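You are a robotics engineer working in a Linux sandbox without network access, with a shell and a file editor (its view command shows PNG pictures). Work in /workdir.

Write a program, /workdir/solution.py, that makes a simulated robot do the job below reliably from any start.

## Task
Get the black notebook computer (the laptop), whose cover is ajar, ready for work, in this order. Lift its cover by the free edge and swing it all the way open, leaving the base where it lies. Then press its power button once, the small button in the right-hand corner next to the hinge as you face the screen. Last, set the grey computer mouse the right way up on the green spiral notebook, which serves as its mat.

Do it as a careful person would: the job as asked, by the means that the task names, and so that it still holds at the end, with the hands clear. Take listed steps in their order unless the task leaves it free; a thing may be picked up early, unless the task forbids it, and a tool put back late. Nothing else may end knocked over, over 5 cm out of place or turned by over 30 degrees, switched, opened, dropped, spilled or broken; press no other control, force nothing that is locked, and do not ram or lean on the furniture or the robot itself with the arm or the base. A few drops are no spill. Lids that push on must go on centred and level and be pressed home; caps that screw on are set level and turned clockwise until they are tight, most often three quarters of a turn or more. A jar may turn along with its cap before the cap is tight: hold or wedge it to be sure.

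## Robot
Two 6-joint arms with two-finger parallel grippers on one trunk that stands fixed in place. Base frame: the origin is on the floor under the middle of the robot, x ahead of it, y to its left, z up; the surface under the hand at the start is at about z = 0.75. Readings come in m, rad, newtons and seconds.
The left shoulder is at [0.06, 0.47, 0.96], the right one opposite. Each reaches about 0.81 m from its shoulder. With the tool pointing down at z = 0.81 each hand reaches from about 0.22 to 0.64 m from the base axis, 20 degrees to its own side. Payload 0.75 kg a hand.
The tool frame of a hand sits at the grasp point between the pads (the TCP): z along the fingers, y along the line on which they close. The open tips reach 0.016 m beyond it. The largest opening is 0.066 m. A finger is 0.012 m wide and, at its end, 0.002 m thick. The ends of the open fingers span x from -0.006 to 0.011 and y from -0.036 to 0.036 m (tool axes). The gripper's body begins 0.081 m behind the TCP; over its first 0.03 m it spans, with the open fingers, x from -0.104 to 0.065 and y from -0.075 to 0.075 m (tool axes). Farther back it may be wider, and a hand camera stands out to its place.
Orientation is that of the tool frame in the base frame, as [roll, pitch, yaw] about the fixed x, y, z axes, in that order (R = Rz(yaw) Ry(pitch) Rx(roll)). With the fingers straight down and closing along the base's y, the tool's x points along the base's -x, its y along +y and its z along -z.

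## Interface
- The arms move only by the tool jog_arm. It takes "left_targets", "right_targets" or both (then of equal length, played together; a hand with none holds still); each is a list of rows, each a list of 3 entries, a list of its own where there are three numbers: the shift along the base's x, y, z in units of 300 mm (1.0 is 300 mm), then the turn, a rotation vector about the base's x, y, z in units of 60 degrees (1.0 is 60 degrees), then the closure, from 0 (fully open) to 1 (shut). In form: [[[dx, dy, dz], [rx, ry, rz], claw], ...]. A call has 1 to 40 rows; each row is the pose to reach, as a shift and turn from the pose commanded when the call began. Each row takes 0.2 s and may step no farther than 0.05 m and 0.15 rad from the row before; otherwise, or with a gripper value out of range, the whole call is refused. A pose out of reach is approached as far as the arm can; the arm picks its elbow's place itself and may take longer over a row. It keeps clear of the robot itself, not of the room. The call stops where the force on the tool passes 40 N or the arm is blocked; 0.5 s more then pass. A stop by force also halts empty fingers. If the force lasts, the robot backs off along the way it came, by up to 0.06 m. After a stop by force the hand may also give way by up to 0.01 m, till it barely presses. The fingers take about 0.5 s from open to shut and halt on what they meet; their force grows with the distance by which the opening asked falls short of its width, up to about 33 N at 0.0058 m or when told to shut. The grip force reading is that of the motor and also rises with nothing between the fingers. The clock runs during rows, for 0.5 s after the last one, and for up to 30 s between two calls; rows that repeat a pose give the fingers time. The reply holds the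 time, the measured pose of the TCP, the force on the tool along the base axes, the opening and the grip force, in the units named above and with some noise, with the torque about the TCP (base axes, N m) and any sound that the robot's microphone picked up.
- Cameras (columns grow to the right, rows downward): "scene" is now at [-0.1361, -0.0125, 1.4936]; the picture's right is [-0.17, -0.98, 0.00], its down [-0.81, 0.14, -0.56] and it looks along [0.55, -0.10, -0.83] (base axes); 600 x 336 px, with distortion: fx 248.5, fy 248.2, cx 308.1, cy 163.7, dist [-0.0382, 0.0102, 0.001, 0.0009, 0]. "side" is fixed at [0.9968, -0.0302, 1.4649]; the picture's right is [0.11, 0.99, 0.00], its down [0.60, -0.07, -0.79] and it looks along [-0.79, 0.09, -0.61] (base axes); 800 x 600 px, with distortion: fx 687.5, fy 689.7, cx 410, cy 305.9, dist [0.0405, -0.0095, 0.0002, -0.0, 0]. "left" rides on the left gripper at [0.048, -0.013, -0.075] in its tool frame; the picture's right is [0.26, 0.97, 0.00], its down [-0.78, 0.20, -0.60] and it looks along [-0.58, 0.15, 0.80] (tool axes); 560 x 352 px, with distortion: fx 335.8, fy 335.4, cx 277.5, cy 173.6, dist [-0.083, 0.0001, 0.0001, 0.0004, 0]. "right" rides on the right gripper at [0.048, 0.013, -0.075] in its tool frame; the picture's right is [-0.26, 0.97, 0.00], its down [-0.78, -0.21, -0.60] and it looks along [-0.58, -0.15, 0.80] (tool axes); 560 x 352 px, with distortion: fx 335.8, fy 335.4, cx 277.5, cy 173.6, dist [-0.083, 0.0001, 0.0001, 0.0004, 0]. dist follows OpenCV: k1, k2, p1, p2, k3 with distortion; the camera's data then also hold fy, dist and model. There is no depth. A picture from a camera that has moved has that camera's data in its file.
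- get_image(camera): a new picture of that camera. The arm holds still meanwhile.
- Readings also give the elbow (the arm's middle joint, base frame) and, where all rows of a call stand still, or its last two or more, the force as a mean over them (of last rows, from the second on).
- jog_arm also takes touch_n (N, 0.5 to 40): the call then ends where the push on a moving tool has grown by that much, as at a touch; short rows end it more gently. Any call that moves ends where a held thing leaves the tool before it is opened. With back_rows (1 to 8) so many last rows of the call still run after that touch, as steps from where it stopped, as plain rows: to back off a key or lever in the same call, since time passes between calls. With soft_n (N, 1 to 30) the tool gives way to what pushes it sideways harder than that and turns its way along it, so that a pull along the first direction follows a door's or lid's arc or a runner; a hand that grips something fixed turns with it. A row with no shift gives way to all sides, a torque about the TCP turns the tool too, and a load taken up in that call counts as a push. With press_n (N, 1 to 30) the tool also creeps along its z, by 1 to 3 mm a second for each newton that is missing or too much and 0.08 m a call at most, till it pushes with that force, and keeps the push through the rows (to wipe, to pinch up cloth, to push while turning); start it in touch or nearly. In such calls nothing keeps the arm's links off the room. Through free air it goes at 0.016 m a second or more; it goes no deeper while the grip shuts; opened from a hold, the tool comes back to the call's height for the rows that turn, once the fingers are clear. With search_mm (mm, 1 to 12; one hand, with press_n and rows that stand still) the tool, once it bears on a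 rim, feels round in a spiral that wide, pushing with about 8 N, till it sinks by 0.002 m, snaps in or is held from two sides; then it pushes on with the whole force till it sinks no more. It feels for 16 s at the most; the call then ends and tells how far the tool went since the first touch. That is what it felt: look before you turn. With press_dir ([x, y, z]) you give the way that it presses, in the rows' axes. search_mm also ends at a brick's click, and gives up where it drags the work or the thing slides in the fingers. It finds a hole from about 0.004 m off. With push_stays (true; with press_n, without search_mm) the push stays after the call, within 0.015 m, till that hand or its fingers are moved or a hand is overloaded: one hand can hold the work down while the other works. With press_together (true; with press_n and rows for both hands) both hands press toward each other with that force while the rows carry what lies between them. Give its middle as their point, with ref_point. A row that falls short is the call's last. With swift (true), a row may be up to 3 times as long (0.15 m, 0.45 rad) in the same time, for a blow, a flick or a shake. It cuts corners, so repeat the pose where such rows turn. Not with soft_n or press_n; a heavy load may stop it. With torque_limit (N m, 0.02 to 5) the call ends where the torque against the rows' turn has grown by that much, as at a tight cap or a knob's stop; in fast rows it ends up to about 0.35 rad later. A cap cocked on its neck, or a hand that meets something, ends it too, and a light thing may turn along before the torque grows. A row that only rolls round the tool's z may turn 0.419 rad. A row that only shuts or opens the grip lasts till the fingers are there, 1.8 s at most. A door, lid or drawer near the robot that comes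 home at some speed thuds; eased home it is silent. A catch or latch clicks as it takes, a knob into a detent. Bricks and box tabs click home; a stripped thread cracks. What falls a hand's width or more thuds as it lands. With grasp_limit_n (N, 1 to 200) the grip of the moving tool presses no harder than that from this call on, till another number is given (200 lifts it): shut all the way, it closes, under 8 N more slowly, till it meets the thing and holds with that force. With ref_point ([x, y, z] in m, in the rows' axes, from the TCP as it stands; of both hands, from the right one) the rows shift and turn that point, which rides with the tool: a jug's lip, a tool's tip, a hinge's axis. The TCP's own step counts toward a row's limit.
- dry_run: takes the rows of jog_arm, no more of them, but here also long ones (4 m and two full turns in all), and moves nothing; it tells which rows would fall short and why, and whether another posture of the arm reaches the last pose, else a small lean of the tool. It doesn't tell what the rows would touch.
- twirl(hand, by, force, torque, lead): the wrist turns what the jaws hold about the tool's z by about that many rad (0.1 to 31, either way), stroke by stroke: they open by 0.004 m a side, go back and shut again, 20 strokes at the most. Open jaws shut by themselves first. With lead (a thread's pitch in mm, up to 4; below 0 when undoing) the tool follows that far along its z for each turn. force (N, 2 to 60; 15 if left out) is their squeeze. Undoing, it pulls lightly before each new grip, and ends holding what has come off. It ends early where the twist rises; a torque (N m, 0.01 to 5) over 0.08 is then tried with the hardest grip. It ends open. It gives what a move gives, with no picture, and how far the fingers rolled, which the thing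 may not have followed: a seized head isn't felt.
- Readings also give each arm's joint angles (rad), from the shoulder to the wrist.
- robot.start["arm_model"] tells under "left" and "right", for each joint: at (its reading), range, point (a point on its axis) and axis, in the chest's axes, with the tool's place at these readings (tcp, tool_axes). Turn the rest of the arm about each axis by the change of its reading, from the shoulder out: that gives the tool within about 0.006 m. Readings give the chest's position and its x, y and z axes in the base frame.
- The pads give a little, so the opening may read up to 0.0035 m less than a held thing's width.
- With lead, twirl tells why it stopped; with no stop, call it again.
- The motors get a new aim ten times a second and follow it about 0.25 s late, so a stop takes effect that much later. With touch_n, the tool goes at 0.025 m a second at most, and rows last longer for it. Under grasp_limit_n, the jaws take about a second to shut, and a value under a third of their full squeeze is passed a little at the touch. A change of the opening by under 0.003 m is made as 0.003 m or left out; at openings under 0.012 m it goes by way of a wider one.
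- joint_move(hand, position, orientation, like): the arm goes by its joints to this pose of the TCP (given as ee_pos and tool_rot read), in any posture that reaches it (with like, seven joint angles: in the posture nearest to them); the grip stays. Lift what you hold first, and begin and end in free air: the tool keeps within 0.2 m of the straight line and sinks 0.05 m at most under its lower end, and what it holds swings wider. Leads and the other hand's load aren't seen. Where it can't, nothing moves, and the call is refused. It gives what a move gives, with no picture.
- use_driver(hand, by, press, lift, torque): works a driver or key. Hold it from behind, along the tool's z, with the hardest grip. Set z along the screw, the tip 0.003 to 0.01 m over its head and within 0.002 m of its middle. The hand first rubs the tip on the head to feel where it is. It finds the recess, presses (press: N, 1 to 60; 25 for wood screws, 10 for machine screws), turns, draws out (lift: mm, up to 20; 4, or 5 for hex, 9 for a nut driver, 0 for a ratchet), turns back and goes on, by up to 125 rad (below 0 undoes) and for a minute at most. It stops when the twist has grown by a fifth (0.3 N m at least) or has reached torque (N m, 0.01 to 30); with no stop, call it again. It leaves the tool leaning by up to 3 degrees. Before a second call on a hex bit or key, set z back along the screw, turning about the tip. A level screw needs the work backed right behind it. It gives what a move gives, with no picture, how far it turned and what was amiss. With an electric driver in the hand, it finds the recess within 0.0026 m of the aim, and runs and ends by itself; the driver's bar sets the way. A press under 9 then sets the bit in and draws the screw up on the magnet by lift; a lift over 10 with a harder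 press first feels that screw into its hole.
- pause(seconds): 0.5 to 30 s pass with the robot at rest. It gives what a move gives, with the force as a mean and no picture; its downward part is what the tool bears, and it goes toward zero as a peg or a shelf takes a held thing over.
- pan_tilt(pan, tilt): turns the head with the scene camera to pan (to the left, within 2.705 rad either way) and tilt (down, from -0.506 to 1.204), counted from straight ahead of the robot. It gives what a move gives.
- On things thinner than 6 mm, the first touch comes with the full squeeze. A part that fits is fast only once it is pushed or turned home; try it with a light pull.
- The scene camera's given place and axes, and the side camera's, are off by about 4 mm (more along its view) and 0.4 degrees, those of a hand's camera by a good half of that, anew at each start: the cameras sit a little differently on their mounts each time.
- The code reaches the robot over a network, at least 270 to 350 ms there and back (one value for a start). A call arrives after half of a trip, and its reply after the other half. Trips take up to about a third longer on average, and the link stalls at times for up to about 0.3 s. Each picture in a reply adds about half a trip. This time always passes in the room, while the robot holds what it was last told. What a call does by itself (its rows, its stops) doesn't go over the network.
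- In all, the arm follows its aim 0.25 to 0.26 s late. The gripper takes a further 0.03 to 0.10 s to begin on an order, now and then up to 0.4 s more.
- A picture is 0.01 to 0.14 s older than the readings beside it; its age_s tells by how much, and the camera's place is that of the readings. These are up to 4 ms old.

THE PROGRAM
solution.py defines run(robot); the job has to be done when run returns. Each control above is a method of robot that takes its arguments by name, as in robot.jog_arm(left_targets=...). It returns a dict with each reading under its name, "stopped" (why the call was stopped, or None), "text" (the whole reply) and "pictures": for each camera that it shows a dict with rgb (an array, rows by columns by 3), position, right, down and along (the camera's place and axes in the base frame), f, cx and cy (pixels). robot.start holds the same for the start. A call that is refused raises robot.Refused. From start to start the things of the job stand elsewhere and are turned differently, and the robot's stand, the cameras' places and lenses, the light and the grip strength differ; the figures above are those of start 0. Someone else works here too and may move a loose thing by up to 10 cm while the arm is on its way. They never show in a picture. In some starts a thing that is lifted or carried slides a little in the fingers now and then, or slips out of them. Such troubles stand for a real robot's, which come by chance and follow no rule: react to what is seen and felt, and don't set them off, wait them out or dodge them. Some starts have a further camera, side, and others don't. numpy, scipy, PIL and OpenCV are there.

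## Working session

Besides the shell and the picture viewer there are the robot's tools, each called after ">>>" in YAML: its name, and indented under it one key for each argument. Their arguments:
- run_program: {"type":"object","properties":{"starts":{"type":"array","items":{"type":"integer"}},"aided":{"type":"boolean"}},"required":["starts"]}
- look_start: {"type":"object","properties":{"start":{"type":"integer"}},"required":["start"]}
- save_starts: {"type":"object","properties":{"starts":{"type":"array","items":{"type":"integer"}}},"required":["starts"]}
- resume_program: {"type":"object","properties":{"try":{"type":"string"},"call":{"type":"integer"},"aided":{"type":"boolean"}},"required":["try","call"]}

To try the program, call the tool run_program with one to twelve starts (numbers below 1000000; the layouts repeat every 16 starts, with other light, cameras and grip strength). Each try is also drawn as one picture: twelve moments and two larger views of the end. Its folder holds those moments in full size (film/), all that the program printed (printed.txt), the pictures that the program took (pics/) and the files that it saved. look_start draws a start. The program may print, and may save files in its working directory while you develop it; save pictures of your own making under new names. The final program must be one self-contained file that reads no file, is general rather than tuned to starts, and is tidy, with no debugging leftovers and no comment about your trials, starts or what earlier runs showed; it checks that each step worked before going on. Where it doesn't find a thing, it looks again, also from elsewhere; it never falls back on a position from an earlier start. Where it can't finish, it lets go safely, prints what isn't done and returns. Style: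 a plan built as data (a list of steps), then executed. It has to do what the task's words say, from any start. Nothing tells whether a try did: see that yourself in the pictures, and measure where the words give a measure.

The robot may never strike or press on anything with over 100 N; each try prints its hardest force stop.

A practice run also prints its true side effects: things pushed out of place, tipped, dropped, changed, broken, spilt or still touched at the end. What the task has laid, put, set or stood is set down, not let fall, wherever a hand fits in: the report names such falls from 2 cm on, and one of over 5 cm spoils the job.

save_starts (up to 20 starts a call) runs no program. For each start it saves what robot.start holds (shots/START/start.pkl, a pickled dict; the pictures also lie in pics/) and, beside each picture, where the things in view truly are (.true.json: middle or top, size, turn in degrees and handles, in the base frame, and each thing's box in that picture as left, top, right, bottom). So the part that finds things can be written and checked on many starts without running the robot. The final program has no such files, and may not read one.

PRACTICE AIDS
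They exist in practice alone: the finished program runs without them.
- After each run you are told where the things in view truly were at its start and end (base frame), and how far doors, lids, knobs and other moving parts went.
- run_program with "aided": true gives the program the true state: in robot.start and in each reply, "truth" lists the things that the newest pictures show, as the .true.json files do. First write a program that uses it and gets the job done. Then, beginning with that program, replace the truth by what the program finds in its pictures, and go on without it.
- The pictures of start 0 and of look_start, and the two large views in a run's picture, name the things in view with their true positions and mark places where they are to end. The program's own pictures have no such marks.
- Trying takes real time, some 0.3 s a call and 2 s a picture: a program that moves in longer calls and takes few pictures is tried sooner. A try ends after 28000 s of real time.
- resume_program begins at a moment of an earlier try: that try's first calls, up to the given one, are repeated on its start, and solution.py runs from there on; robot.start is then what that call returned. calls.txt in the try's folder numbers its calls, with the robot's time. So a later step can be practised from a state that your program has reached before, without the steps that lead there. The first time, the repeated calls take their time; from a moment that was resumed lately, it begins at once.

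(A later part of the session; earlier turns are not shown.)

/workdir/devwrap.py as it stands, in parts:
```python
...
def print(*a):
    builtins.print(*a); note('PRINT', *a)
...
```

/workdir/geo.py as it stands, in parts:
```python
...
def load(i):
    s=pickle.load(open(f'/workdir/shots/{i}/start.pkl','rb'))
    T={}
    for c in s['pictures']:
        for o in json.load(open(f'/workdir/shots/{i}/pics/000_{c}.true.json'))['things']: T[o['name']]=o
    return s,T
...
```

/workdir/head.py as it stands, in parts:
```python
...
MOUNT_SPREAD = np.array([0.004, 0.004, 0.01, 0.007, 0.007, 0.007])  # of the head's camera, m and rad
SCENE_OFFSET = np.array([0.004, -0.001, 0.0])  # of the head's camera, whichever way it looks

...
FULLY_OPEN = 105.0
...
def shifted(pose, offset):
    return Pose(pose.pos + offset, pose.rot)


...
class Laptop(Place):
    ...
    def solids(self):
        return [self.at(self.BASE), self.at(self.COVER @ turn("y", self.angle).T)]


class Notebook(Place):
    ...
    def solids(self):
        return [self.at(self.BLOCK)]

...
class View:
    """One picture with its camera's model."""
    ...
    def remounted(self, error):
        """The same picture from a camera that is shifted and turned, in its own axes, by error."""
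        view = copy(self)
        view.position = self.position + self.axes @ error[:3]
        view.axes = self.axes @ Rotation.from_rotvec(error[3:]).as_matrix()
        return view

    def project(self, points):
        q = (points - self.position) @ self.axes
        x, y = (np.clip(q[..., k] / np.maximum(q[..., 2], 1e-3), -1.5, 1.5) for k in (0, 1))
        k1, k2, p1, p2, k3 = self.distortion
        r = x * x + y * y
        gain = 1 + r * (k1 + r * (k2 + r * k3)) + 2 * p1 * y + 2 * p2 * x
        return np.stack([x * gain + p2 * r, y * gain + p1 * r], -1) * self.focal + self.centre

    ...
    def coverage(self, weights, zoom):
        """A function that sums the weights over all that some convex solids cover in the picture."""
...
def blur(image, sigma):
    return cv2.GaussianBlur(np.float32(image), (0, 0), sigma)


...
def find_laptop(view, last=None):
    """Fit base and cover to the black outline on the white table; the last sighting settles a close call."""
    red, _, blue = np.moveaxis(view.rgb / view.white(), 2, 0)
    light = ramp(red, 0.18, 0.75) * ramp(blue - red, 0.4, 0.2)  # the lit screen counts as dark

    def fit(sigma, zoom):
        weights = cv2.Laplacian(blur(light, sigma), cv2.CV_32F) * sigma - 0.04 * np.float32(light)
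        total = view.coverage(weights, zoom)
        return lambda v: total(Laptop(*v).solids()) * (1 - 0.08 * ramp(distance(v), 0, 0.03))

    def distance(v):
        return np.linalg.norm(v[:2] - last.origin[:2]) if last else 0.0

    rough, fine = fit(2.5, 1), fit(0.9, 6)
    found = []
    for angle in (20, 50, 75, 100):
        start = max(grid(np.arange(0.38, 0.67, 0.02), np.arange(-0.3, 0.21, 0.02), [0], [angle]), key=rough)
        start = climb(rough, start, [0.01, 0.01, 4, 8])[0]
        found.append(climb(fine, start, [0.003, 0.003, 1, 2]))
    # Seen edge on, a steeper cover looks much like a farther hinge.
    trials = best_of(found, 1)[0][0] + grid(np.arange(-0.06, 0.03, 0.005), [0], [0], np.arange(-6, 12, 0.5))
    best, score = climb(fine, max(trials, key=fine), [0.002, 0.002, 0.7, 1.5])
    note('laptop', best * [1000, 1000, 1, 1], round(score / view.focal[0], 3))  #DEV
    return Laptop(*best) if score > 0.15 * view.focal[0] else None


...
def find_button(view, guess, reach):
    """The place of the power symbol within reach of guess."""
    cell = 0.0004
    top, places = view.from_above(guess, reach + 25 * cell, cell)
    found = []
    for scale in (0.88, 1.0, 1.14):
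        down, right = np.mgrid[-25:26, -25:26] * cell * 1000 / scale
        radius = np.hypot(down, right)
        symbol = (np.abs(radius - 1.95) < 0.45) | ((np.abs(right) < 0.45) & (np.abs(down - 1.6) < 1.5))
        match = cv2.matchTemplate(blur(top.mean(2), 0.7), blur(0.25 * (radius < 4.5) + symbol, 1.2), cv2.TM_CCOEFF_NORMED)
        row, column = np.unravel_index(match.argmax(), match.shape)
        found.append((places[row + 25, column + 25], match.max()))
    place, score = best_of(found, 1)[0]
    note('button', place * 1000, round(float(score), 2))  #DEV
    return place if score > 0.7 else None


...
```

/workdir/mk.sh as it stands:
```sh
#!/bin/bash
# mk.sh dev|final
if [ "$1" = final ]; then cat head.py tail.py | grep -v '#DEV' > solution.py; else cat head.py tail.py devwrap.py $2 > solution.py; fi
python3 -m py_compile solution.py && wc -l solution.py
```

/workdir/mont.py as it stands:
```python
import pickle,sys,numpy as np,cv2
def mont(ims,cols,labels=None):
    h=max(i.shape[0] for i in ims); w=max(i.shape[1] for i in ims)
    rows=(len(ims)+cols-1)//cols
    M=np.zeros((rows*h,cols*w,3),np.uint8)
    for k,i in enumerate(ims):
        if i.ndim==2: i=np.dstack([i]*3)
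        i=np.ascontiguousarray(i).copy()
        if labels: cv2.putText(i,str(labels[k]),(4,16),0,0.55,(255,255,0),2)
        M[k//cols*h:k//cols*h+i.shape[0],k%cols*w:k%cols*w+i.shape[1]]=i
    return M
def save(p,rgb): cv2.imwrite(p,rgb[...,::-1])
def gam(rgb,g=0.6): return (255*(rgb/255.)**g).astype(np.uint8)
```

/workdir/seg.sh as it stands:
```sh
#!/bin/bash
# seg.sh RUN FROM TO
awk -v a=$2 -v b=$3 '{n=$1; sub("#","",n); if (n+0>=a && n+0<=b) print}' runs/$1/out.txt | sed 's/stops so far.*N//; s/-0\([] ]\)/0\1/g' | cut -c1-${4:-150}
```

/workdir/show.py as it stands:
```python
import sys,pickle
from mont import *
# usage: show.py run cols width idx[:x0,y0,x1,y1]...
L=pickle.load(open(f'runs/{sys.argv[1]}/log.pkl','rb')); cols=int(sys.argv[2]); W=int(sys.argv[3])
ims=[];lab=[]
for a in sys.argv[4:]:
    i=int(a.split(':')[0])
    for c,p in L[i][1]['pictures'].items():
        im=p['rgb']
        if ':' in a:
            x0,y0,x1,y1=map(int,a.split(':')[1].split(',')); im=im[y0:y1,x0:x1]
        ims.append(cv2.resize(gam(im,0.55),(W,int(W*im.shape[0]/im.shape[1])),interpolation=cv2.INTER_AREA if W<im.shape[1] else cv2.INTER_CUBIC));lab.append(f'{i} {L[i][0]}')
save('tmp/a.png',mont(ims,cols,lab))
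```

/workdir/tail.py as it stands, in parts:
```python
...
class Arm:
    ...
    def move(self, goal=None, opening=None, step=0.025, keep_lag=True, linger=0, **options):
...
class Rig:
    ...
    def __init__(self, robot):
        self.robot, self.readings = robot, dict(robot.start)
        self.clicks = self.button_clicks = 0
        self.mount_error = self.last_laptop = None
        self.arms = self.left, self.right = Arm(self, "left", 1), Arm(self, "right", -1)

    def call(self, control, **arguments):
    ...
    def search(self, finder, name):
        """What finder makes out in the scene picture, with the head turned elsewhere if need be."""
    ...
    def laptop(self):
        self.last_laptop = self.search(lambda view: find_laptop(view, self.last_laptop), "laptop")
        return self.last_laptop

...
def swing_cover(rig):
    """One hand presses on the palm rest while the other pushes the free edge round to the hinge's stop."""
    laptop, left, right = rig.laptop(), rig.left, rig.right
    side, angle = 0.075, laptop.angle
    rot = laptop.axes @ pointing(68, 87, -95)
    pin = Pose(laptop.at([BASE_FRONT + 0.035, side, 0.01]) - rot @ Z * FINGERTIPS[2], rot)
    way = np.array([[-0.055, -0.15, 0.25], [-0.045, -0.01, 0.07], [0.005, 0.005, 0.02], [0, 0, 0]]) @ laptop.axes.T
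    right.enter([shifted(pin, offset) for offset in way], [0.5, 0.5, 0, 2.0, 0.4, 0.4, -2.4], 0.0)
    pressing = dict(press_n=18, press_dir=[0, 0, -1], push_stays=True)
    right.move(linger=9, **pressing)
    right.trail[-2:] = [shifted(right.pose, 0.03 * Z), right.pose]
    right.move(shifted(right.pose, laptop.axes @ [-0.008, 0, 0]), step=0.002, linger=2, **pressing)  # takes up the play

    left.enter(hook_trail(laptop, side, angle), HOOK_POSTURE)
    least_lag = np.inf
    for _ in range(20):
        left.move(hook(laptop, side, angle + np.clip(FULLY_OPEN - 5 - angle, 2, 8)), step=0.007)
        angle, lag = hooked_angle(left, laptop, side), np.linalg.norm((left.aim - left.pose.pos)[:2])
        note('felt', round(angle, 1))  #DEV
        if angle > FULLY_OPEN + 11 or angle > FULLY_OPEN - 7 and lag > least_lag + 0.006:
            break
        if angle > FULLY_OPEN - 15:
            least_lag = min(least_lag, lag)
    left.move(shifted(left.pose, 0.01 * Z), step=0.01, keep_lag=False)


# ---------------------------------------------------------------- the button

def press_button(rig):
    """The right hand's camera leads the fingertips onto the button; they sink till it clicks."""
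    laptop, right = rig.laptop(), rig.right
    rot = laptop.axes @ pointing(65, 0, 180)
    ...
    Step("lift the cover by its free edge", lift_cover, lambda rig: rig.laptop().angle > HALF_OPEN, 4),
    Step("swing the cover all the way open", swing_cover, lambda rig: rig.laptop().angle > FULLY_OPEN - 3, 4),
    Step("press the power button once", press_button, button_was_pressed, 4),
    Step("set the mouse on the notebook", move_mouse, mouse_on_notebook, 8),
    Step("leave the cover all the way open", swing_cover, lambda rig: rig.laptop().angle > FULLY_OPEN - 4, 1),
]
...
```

```bash
cd /workdir && python3 sm.py 029 | cut -c1-150; for f in runs/029_*; do echo $f; grep -h -E ' laptop \[|mount' $f/out.txt | awk 'NR>4' | sed 's/laptop \[[^]]* \(\S*\)\]/\1/; s/^ *//; s/ERR //' | tr '\n' '|' | cut -c1-620; echo; done
```

```text
## 029_start104 lift 19 52.0 [11 -7] -2.3 F 23; swin 12 105.0 [20 -10] -5.2 F 35; end 105.0 [6 -9] -1.7 Fmax 35 68 l swing_c
  lap 0.25 btn 0.85 blue 0.5 mouse 0.97 1.6 2.44 1.94 1.92 1.62 1.91 lean 0 tilt max 11 end 0 zmax 39
   114 r bear_down  F [2 -0 8] heard: click
## 029_start108 lift 17 56.4 [2 -2] -0.6 F 25; swin 10 105.0 [6 0] -2.3 F 31; end 105.0 [-3 0] 1.7 Fmax 31 66 l swing_c
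  lap 0.219 btn 0.28 blue 0.5 mouse 0.68 1.42 2.4 1.87 1.4 1.98 lean 12 tilt max 2 end 0 zmax 38
   24 l enter [224 -103 864] e [-11 -0 6] 1 lag [0 0   row 4 (row 4: the arm would meet the robot's body; short by 0.01 m and 0.0 rad)
   #101 PRINT Trying to press the power button once: the power button was lost from sight.
   #117 PRINT Trying to press the power button once: the power button was lost from sight.
   #133 PRINT Trying to press the power button once: the power button was lost from sight.
   157 r bear_down  F [-2 -2 10] heard: click
## 029_start124 lift 17 56.4 [4 -3] -1.1 F 25; swin 11 105.0 [10 -2] -3.4 F 32; end 105.0 [-3 -3] -0.6 Fmax 32 66 l swing_c
  lap 0.248 btn 0.29 blue 0.52 mouse 0.74 1.75 2.08 1.82 1.47 2.22 lean 16 tilt max 1 end 0 zmax 40
   24 l enter [231 -105 862] e [-8 -1 3] 0 lag [0 0 0  row 4 (row 4: the arm would meet the robot's body; short by 0.004 m and 0.0 rad)
   #76 PRINT Trying to swing the cover all the way open: stopped in row 1 (right hand): the arm was blocked (hand on something outside)
   #103 PRINT Trying to press the power button once: the power button was lost from sight.
   127 r bear_down  F [-2 -0 11] heard: click stops so far: 1
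## 029_start125 lift 21 52.5 [7 -6] -2.3 F 27; swin 16 105.0 [0 -3] -0.6 F 34; end 105.0 [-3 -3] 1.7 Fmax 34 70 l swing_c
  lap 0.232 btn 0.84 blue 0.53 mouse 0.9 1.68 2.04 1.62 1.03 1.03 1.97 lean 0 tilt max 1 end 0 zmax 37
   24 l enter [224 -108 873] e [-13 -4 13] 2 lag [0 0  row 4 (row 4: the arm would meet the robot's body; short by 0.006 m and 0.0 rad)
   144 r bear_down  F [3 1 5] heard: click
## 029_start140 lift 19 54.2 [8 -6] -2.3 F 23; swin 19 105.0 [-1 -3] 0.6 F 33; end 105.0 [-5 -3] 2.9 Fmax 33 68 l swing_c
  lap 0.242 btn  blue mouse lean tilt max  end zmax 0
   24 l enter [230 -104 862] e [-7 0 2] 0 lag [0 0 0]  row 4 (row 4: the arm would meet the robot's body; short by 0.004 m and 0.0 rad)
   #179 PRINT Not done: swing the cover all the way open; press the power button once; set the mouse on the notebook; leave the cover all the way open
## 029_start141 lift 19 54.6 [2 -1] -0.6 F 26; swin 10 105.0 [6 1] -1.7 F 29; end 105.0 [0 0] 1.7 Fmax 29 68 l swing_c
  lap 0.247 btn 0.94 blue 0.55 mouse 1.04 2.0 2.38 1.96 1.7 2.17 lean 0 tilt max 2 end 0 zmax 36
   24 l enter [225 -109 874] e [-12 -6 14] 2 lag [0 0  row 4 (row 4: the arm would meet the robot's body; short by 0.007 m and 0.0 rad)
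   111 r bear_down  F [-3 -3 7] heard: click
runs/029_start104
#10 mount 4 [0.7 -0.4 0.3 0.5 1.9 0.6] 2.7|#11 20.2 0.282 [-2.6 0.5 -0.1 0.2]|#12 20.2 0.282 [-2.6 0.4 -0.1 0.2]|#22 20.1 0.25 [-2.7 0.3 -0.1 0.2]|#55 51.2 0.344 [1.6 0.6 0 -0.8]|#56 51.2 0.36 [1.6 0.6 0 -0.8]|#57 51.2 0.362 [1.6 0.6 0 -0.8]|#94 103.6 0.383 [0.8 0.1 -0.3 -1.4]|#96 103.7 0.391 [0.8 0.2 -0.3 -1.3]|#98 103.8 0.39 [0.4 0.1 -0.4 -1.2]|#99 103.8 0.39 [0.4 0.2 -0.3 -1.2]|#123 103.7 0.353 [0.7 0.1 -0.3 -1.3]|#212 103.7 0.355 [0.8 0.1 -0.2 -1.3]|

runs/029_start108
#10 mount 4 [-0.1 -0.7 -0.3 0.9 -0.1 -0.1] 1.2|#11 20.3 0.256 [-2.5 2.9 -0.1 0.4]|#12 20.1 0.257 [-2.4 2.7 -0.1 0.2]|#21 19.7 0.224 [-1.9 2 -0.1 -0.2]|#53 55.4 0.28 [3.1 3.4 -0 -0.9]|#54 55.2 0.285 [3.8 3.5 0 -1.1]|#55 55.1 0.285 [4.8 3.3 -0.1 -1.2]|#89 103.1 0.308 [5 2.5 -0.8 -1.9]|#91 103.2 0.312 [4.7 2.5 -0.7 -1.8]|#93 103 0.313 [4.7 2.5 -0.7 -2]|#94 103.1 0.312 [4.9 2.5 -0.8 -1.9]|#107 103.2 0.312 [4.7 2.3 -0.7 -1.8]|#109 103.2 0.312 [4.7 2.4 -0.7 -1.8]|#110 103 0.313 [4.8 2.5 -0.8 -2]|#123 103.1 0.312 [4.7 2.5 -0.8 -1.9]|#125 103.1 0.312 [4.7 2.5 -0.7 -1.9]|#126 103.3 0.313 [4.7 2.4 -0.7 -1.7]|#139 103.1 0.3

runs/029_start124
#10 mount 4 [-0.2 0.5 -0.1 -0.5 -0.4 0.4] 0.6|#11 20.2 0.292 [1.6 1.8 0.3 0.3]|#12 20.2 0.291 [1.5 1.9 0.3 0.3]|#21 20.5 0.248 [3 2.2 0.5 0.6]|#53 56.2 0.326 [2.5 2.1 0.6 -0.1]|#54 56.1 0.332 [3 1.6 0.4 -0.2]|#55 55.9 0.332 [3.8 1.6 0.4 -0.4]|#91 103.6 0.366 [8.3 0.6 -0.3 -1.4]|#93 104 0.367 [7.1 0.6 -0.2 -1]|#95 104 0.368 [7.2 0.6 -0.2 -1]|#96 104.3 0.368 [6.5 0.6 -0.2 -0.7]|#109 104.3 0.368 [6.4 0.6 -0.2 -0.7]|#111 104.5 0.368 [6 0.7 -0.3 -0.5]|#112 104.4 0.368 [5.3 0.7 -0.2 -0.6]|#136 104.1 0.335 [6.7 0.7 -0.2 -0.9]|#228 104.3 0.336 [6.5 0.6 -0.1 -0.7]|

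runs/029_start125
#10 mount 4 [-0.3 0.3 -0 -0.2 -0.6 0.5] 0.5|#11 20.4 0.267 [-1.1 -1.5 -0 0.4]|#12 20.4 0.266 [-1.2 -1.4 0 0.4]|#21 20.4 0.232 [-1.7 -1.7 -0 0.4]|#57 50.8 0.304 [7.7 -0.8 0.3 -1.6]|#58 50.8 0.318 [7.7 -0.9 0.3 -1.6]|#59 50.8 0.318 [7.7 -0.9 0.3 -1.6]|#97 100.9 0.303 [13 -1.7 -0.4 -4.1]|#98 101.9 0.303 [10.2 -1.6 -0.4 -3.1]|#124 103.3 0.303 [5.7 -2.4 -0.5 -1.7]|#126 103.4 0.309 [5.1 -2.3 -0.6 -1.6]|#128 103.5 0.309 [5 -2.5 -0.5 -1.5]|#129 104 0.309 [3.7 -2.4 -0.6 -1]|#153 104.7 0.271 [1.9 -2.5 -0.5 -0.3]|#238 104.8 0.272 [1.6 -2.4 -0.6 -0.2]|

runs/029_start140
#10 mount 4 [0.5 -0.1 0.1 0.2 0.7 -0.6] 0.8|#11 20.7 0.269 [-1.7 3.5 0.1 0.7]|#12 20.5 0.269 [-1.4 3.7 0.3 0.5]|#21 18.6 0.242 [-0.9 2.5 0.1 -1.3]|#55 52.4 0.297 [9.4 4.2 0.6 -1.8]|#56 52.2 0.313 [10.4 4.2 0.6 -2]|#57 52.2 0.314 [10.5 4.3 0.6 -2]|#92 100.8 0.33 [12.5 2.1 -0.5 -4.2]|#93 100.9 0.332 [12.5 2.1 -0.5 -4.1]|#121 100.9 0.339 [13.5 2.6 -0.7 -4.1]|#122 101.2 0.34 [13 2.6 -0.6 -3.8]|#150 100.8 0.317 [14.1 2.8 -0.4 -4.2]|#151 100.9 0.315 [13 2.8 -0.4 -4.1]|#179 100.6 0.309 [11.9 3 -0.5 -4.4]|

runs/029_start141
#10 mount 4 [-0.3 0.2 0.3 -0.1 -0.9 -0.5] 0.8|#11 20.2 0.288 [0.9 -0.1 -0 0.3]|#12 20.2 0.288 [0.9 -0.1 -0 0.3]|#21 20.1 0.247 [1 -0.1 -0 0.2]|#55 51.6 0.321 [16.3 0.8 0.4 -2.9]|#56 51.6 0.337 [16.3 0.9 0.4 -2.9]|#57 51.6 0.337 [16.4 0.9 0.3 -2.9]|#91 103.5 0.35 [5.4 0.5 -0.5 -1.5]|#93 103.8 0.364 [4.5 0.5 -0.5 -1.2]|#95 104.1 0.364 [3.8 0.5 -0.4 -0.9]|#96 104.4 0.365 [3.3 0.4 -0.5 -0.6]|#120 104.1 0.332 [3.3 0.4 -0.5 -0.9]|#203 104.3 0.331 [3.2 0.5 -0.5 -0.7]|
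```

```bash
cd /workdir && ./seg.sh 029_start108 95 101 140; ./seg.sh 029_start108 143 152 140; python3 show.py 029_start108 2 560 99 101 147 149
```

```text
95 r enter [292 -288 1021] e [1 0 -3] 1 lag [-1 0 3] F [5 5 7] w 66 | lid 105.0 [-3 0 0] 1.7
96 r enter [375 -285 888] e [-1 0 4] 1 lag [1 0 -1] F [0 1 6] w 66 | lid 105.0 [-3 0 0] 1.7
   #97 camera [4.2 -0.6 -2.1]
98 r press_but [391 -289 835] e [-5 -3 -4] 1 lag [5 3 3] F [-10 -7 5] w 30 | lid 105.0 [-3 0 0] 1.7
   #99 button [454.7 -309.3 768] 1.0
100 r press_but [434 -309 820] e [-1 1 -2] 0 lag [6 3 4] F [-11 -4 4] w 30 | lid 105.0 [-3 0 0] 1.7
   #101 button [440.1 -319.5 768] 0.3
   #101 PRINT Trying to press the power button once: the power button was lost from sight.
143 r enter [292 -288 1019] e [0 0 -4] 1 lag [0 0 4] F [5 6 5] w 66 | lid 105.0 [-3 0 0] 1.7
144 r enter [373 -287 885] e [-3 -1 2] 1 lag [3 2 3] F [-6 -3 4] w 66 | lid 105.0 [-3 0 0] 1.7
   #145 camera [4.2 -0.5 -1.8]
146 r press_but [394 -288 837] e [-2 -3 -1] 0 lag [4 4 4] F [-11 -6 5] w 30 | lid 105.0 [-3 0 0] 1.7
   #147 button [425 -284.9 768] 0.89
148 r press_but [404 -285 822] e [-1 0 1] 0 lag [5 4 3] F [-10 -6 4] w 30 | lid 105.0 [-3 0 0] 1.7
   #149 button [424.4 -284.7 768] 0.89
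150 r press_but [413 -285 806] e [0 0 0] 0 lag [6 4 3] F [-10 -5 7] w 30 | lid 105.0 [-3 0 0] 1.7
   #151 button [424.2 -284.5 768] 0.87
152 r press_but [420 -284 793] e [0 0 -1] 0 lag [5 3 4] F [-9 -5 7] w 30 | lid 105.0 [-3 0 0] 1.7
```

View /workdir/tmp/a.png

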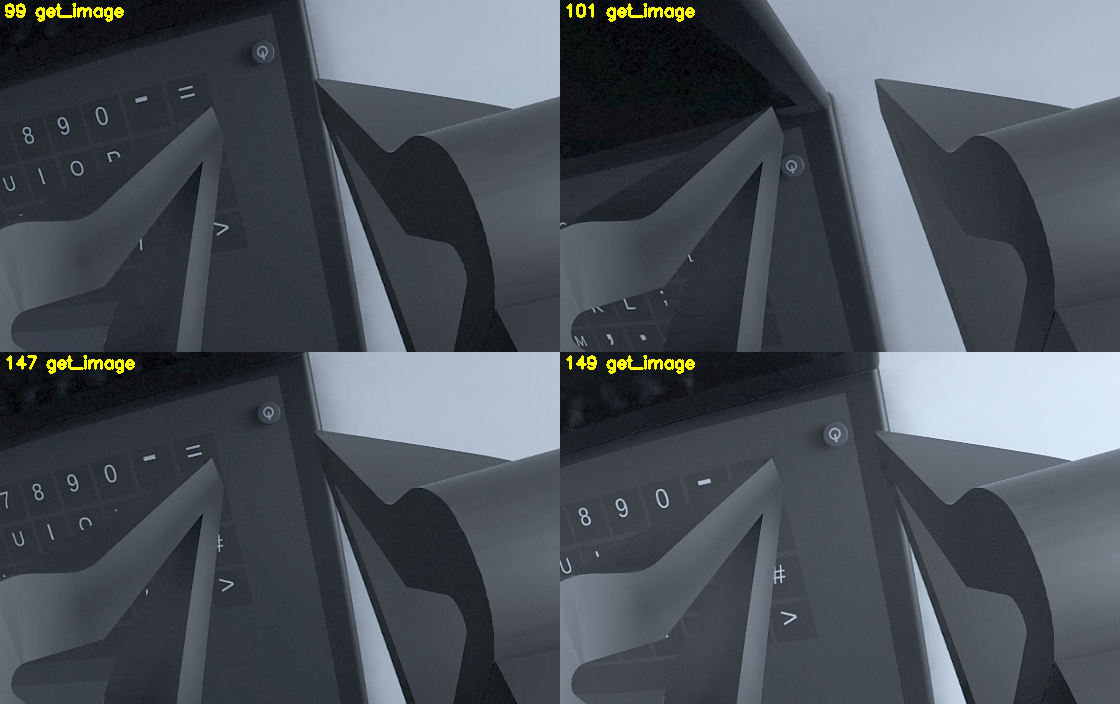

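```bash
cd /workdir && cat > t13.py <<'E'
from head import *
import head,pickle,sys,re
from mont import *
def mount(run):
    m=re.search(r'mount \d \[(.*?)\]',open(f'runs/{run}/out.txt').read())
    return np.array(m.group(1).split(),float)*MOUNT_SPREAD if m else None
def scene(run,r):
    v=View(r['pictures']['scene']); e=mount(run)
    if e is not None: v=v.remounted(e); v.position+=SCENE_OFFSET
    return v
if __name__=='__main__':
  ims=[]
  for a in sys.argv[1:]:
    run,i=a.split(':')
    L=pickle.load(open(f'runs/{run}/log.pkl','rb'))
    r=L[int(i)][1]; v=scene(run,r)
    lid=[o for o in r['truth'] if o['name']=='laptop lid'][0]
    l=find_laptop(v); t=Laptop(lid['pivot'][0],lid['pivot'][1],-np.degrees(lid['axis'][0]),lid['now'])
    print(l.origin,l.angle,t.origin,t.angle, v.position)
    uv=v.project(np.vstack(t.solids())); x0,y0=np.maximum(uv.min(0).astype(int)-10,0); x1,y1=x0+170,y0+150
    Zm=4
    im=cv2.resize(gam(r['pictures']['scene']['rgb'][y0:y1,x0:x1],0.8),None,fx=Zm,fy=Zm,interpolation=cv2.INTER_CUBIC)
    for lap,c in ((l,(255,0,0)),(t,(0,255,0))):
        for s in lap.solids():
            h=cv2.convexHull(np.int32((v.project(s)+0.5-[x0,y0])*Zm-0.5))
            cv2.polylines(im,[h],True,c,1)
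    ims.append(im)
  save('tmp/a.png',np.hstack(ims))
E
python3 t13.py 029_start140:92 029_start141:55
```

```text
[ 0.45834753 -0.13385333  0.772     ] 101.19163118359377 [ 0.447 -0.136  0.772] 105.0 [-0.12879357 -0.00300018  1.49471892]
[ 0.46314605 -0.13001254  0.772     ] 51.26723204110128 [ 0.445 -0.131  0.772] 54.5 [-1.28508168e-01  2.00398376e-04  1.49239364e+00]
```

View /workdir/tmp/a.png

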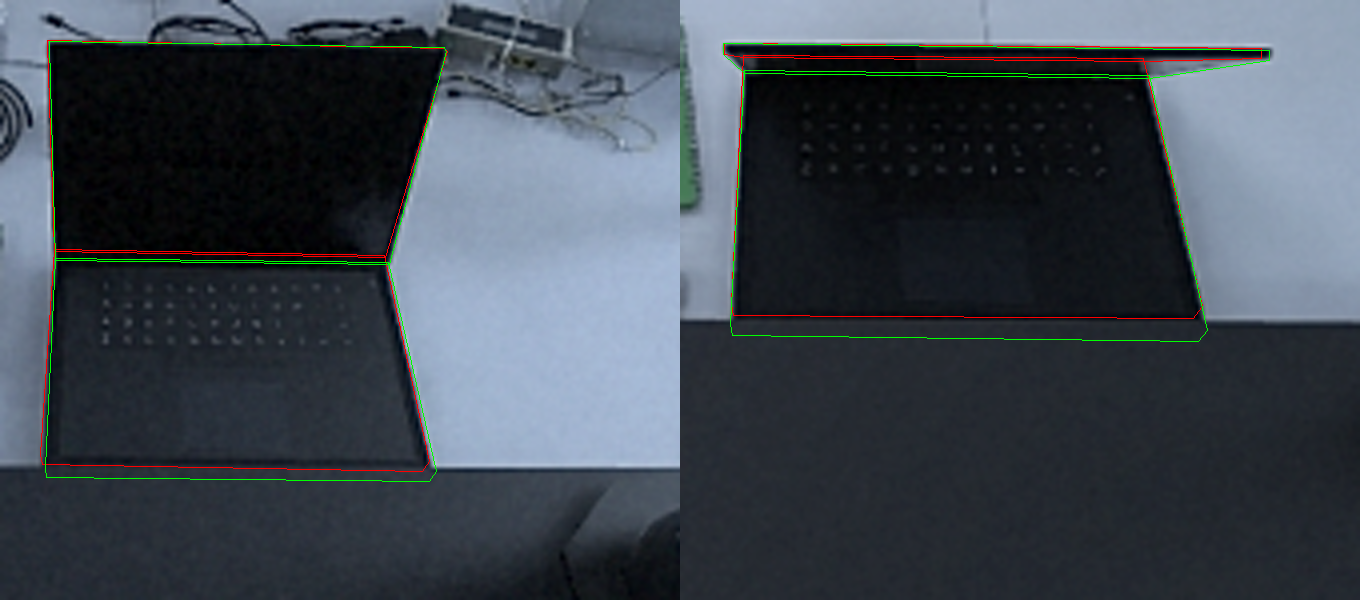

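```bash
cd /workdir && python3 - <<'E'
s=open('head.py').read()
s=s.replace('''        total = view.coverage(weights, zoom)
        return lambda v''','''        total = view.coverage(cv2.fillPoly(weights, [np.int32(view.project(OWN_PLATE))], 0), zoom)
        return lambda v''')
s=s.replace('''SCENE_OFFSET =''','''OWN_PLATE = np.array([(0.186, y / 10, 0.833) for y in range(-4, 5)] + [(0, 0.4, 0.833), (0, -0.4, 0.833)])
SCENE_OFFSET =''')
s=s.replace('''    found = []
    for scale in''','''    grey = blur(top.mean(2), 0.7) + np.indices(top.shape[:2], np.float32).sum(0) % 2  # a blank patch would match anything
    found = []
    for scale in''').replace("cv2.matchTemplate(blur(top.mean(2), 0.7),","cv2.matchTemplate(grey,")
open('head.py','w').write(s)
E
cat > t9.py <<'E'
from head import *
import head,pickle,glob,sys
from t13 import scene,mount
from multiprocessing import Pool
np.set_printoptions(precision=0,suppress=True,linewidth=200)
SC=[];head.note=lambda *a:SC.append(round(a[2],2))
def one(f):
    run=f[5:-8]
    L=pickle.load(open(f,'rb')); ids=[int(l.split()[0][1:]) for l in open(f[:-7]+'out.txt') if ' laptop [' in l]
    if mount(run) is not None: ids=ids[4:]
    last=None; out=run
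    for i in ids:
        r=L[i][1]; lid=[o for o in r['truth'] if o['name']=='laptop lid'][0]
        if last and abs(lid['now']-prev)<3 and i!=ids[-1]: continue
        prev=lid['now']
        last=l=find_laptop(scene(run,r),last)
        out+=f" | {round(lid['now'])} {SC[-1]} {(l.origin-lid['pivot'])[:2]*1000} {round(l.angle-lid['now'],1)}"
    return out
for o in Pool(2).map(one,sorted(sum([glob.glob(f'runs/{r}*/log.pkl') for r in sys.argv[1:]],[]))): print(o)
E
python3 t9.py 029 025_start12 025_start13
for f in runs/02[569]_*; do echo -n "${f:5} "; grep -B1 -E 'felt (9[5-9]|1[01][0-9])' $f/out.txt | grep -v '^--' | paste - - | sed -E 's/.*lag \[(\S+) (\S+) .*lid (\S+) \[(\S+) .*felt (\S+)/\5=\3(\4,L\1)/' | tr '\n' ' ' | cut -c1-230; echo; done | grep -v '^$'
```

```text
025_start12 | 20 0.28 [-1.  4.] 0.4 | 54 0.32 [11.  6.] -2.2 | 105 0.34 [8. 4.] -2.1 | 105 0.3 [4. 4.] -0.7
025_start13 | 20 0.26 [ 3. -1.] 1.0 | 53 0.31 [12. -0.] -2.0 | 105 0.28 [20. -0.] -3.6 | 105 0.28 [ 9. -3.] -1.4
029_start104 | 20 0.28 [-2.  1.] 0.3 | 52 0.34 [2. 0.] -0.8 | 105 0.38 [ 1. -0.] -1.3 | 105 0.36 [ 1. -0.] -1.4
029_start108 | 20 0.25 [-2.  3.] 0.2 | 56 0.27 [4. 3.] -1.2 | 105 0.3 [7. 2.] -2.6 | 105 0.26 [5. 2.] -1.9
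029_start124 | 20 0.29 [2. 2.] 0.1 | 56 0.32 [2. 2.] -0.1 | 105 0.36 [7. 1.] -1.1 | 105 0.33 [7. 1.] -1.2
029_start125 | 20 0.26 [-1. -1.] 0.4 | 52 0.29 [ 4. -0.] -1.0 | 105 0.3 [10. -2.] -3.0 | 105 0.26 [ 4. -2.] -1.3
029_start140 | 20 0.27 [-2.  3.] 0.6 | 54 0.28 [14.  4.] -2.7 | 105 0.31 [7. 2.] -2.3 | 105 0.3 [8. 3.] -3.0
029_start141 | 20 0.28 [1. 0.] 0.4 | 54 0.32 [3. 1.] -0.4 | 105 0.36 [3. 1.] -0.6 | 105 0.32 [3. 1.] -0.3
025_start12 98.5=102.0(9,L21) 100.7=104.2(9,L20) 101.6=105.0(10,L24) 102.1=105.0(11,L29) 
025_start13 98.1=99.9(6,L20) 100.3=102.1(6,L19) 102.2=104.2(6,L20) 103.1=105.0(6,L23) 103.6=105.0(7,L28) 
025_start15 98.7=101.1(6,L9) 100.7=103.2(6,L9) 102.5=105.0(6,L10) 102.8=105.0(7,L15) 
025_start4 99.2=100.7(3,L12) 101.3=102.8(3,L12) 103.4=105.0(3,L12) 103.7=105.0(3,L17) 
025_start5 99.9=97.9(3,L14) 101.8=99.8(3,L15) 103.9=101.8(3,L14) 106.1=103.9(3,L14) 107.3=105.0(3,L16) 107.6=105.0(4,L22) 
025_start7 95.0=95.7(8,L16) 99.9=100.6(8,L16) 101.9=102.7(8,L16) 104.1=104.8(8,L16) 104.5=105.0(8,L20) 
026_start101 101.0=98.9(9,L18) 103.0=100.9(9,L19) 105.1=102.9(9,L18) 107.1=105.0(9,L18) 107.4=105.0(10,L23) 
026_start102 96.8=99.8(1,L10) 100.0=103.0(1,L10) 102.0=105.0(1,L10) 102.2=105.0(2,L16) 
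026_start104 98.1=97.6(17,L17) 100.3=99.8(17,L17) 102.2=101.6(17,L17) 104.4=103.9(17,L16) 105.7=105.0(18,L18) 106.8=105.0(21,L21) 
026_start106 95.0=98.4(1,L12) 100.4=103.7(1,L11) 101.7=105.0(1,L13) 102.1=105.0(2,L18) 
026_start107 96.5=98.9(7,L15) 100.4=102.8(7,L14) 102.5=104.9(7,L13) 102.8=105.0(8,L19) 
026_start108 
026_start113 95.7=97.3(13,L19) 99.9=101.5(13,L19) 102.4=104.0(13,L18) 103.6=105.0(13,L20) 104.0=105.0(15,L26) 
026_start115 100.1=99.6(16,L22) 102.2=101.8(16,L22) 104.2=103.7(16,L22) 105.5=105.0(17,L23) 106.2=105.0(19,L29) 
029_start104 98.9=99.7(17,L18) 100.9=101.8(17,L18) 103.0=103.8(17,L18) 104.4=105.0(17,L19) 105.0=105.0(19,L25) 
029_start108 95.9=98.4(6,L18) 100.0=102.5(6,L18) 102.4=105.0(6,L16) 102.7=105.0(6,L22) 
029_start124 96.3=98.2(8,L20) 100.0=101.9(8,L20) 102.3=104.2(8,L18) 103.0=105.0(8,L23) 103.6=105.0(10,L28) 
029_start125 97.2=97.1(12,L25) 100.2=100.0(12,L24) 102.1=102.0(12,L24) 104.4=104.3(12,L23) 105.3=105.0(12,L27) 105.9=105.0(14,L32) 102.9=105.0(0,L5) 103.0=105.0(0,L12) 
029_start140 99.8=102.9(14,L20) 101.9=105.0(14,L20) 102.2=105.0(14,L26) 99.5=105.0(4,L15) 99.6=105.0(5,L23) 99.3=105.0(2,L16) 99.6=105.0(3,L22) 99.3=105.0(-2,L16) 99.5=105.0(-1,L22) 
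029_start141 100.6=103.3(5,L16) 102.3=105.0(5,L17) 102.6=105.0(6,L23) 
```

```bash
cd /workdir && python3 - <<'E'
s=open('tail.py').read()
s=s.replace('''        if angle > FULLY_OPEN + 11 or angle > FULLY_OPEN - 7 and lag > least_lag + 0.006:
            break
''','''        rig.felt_stop = angle > FULLY_OPEN - 7 and lag > least_lag + 0.006
        if rig.felt_stop or angle > FULLY_OPEN + 11:
            break
''')
s=s.replace('''    left.move(shifted(left.pose, 0.01 * Z), step=0.01, keep_lag=False)

''','''    left.move(shifted(left.pose, 0.01 * Z), step=0.01, keep_lag=False)


def cover_is_open(rig):
    """A picture tells the angle only to a few degrees, so the hand must also have felt the hinge's stop."""
    return rig.felt_stop and rig.laptop().angle > FULLY_OPEN - 7

''')
s=s.replace('lambda rig: rig.laptop().angle > FULLY_OPEN - 3, 4','cover_is_open, 4').replace('lambda rig: rig.laptop().angle > FULLY_OPEN - 4, 1','cover_is_open, 1')
s=s.replace('''        self.mount_error = self.last_laptop = None
''','''        self.mount_error = self.last_laptop = None
        self.felt_stop = False
''')
open('tail.py','w').write(s)
E
./mk.sh dev; ./seg.sh 029_start140 95 110 150
```

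```text
929 solution.py
95 r enter [199 -210 1040] e [-1 1 0] 1 lag [-2 0 7] F [9 9 6] w 0 | lid 105.0 [3 -6 0] -0.6
96 r enter [207 -77 869] e [-3 -6 2] 0 lag [1 6 5] F [-4 -12 3] w 0 | lid 105.0 [3 -6 0] -0.6
97 r enter [258 -55 817] e [-3 1 -1] 1 lag [4 5 5] F [-7 -11 4] w 0 | lid 105.0 [3 -6 0] -0.6
98 r enter [259 -57 802] e [4 5 5] 1 lag [0 0 0] F [1 3 6] w 0 | lid 105.0 [3 -6 0] -0.6
99 r swing_cov [260 -52 778] e [1 5 -24] 2 lag [-1 -4 24] F [-4 -8 24] w 0 | lid 105.0 [4 -5 0] -1.1
100 r swing_cov [260 -52 778] e [8 0 0] 1 lag [-9 -5 24] F [6 -2 22] w 0 | lid 105.0 [4 -4 0] -1.1
101 l enter [451 -50 1095] e [1 2 -12] 2 lag [-1 -2 12] F [-8 18 -4] w 66 | lid 105.0 [4 -4 0] -1.1 R [260 -52 778] [5 -4 24]
102 l enter [450 -53 1053] e [0 -1 7] 1 lag [-1 -2 5] F [0 -2 6] w 66 | lid 105.0 [4 -4 0] -1.1 R [260 -52 778] [6 -3 24]
103 l enter [485 -53 1020] e [-3 0 -6] 1 lag [2 -2 11] F [-11 15 1] w 66 | lid 105.0 [4 -4 0] -1.1 R [260 -52 778] [5 -2 25]
104 l swing_cov [500 -65 1028] e [-13 -12 4] 2 lag [15 10 7] F [-17 16 2] w 66 | lid 105.0 [4 -4 0] -1.1 R [261 -51 778] [3 -6 28]
   #104 felt 99.5
105 l swing_cov [500 -64 1023] e [-8 -11 -2] 1 lag [23 21 9] F [-8 -9 6] w 66 | lid 105.0 [5 -4 0] -1.7 R [262 -50 778] [3 -5 22]
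   #105 felt 99.6
106 l swing_cov [500 -62 1021] e [0 2 -12] 3 lag [0 -2 12] F [-10 20 -1] w 66 | lid 105.0 [5 -4 0] -1.7 R [262 -50 778] [1 -7 27]
107 l reach [486 -55 1002] e [3 -2 -24] 2 lag [-3 1 35] F [11 -21 -2] w 66 | lid 105.0 [5 -4 0] -1.7 R [262 -50 778] [-1 -11 26]
108 l reach [483 -54 1028] e [0 -1 2] 0 lag [-3 2 33] F [11 -20 -1] w 66 | lid 105.0 [5 -4 0] -1.7 R [262 -50 778] [0 -11 26]
109 l reach [445 -56 1049] e [-1 -4 2] 1 lag [-3 6 32] F [10 -19 0] w 66 | lid 105.0 [5 -4 0] -1.7 R [262 -50 778] [0 -11 25]
110 l reach [446 -53 1105] e [0 -1 -2] 0 lag [-3 7 34] F [2 -5 -6] w 66 | lid 105.0 [5 -4 0] -1.7 R [262 -50 778] [0 -11 24]
```

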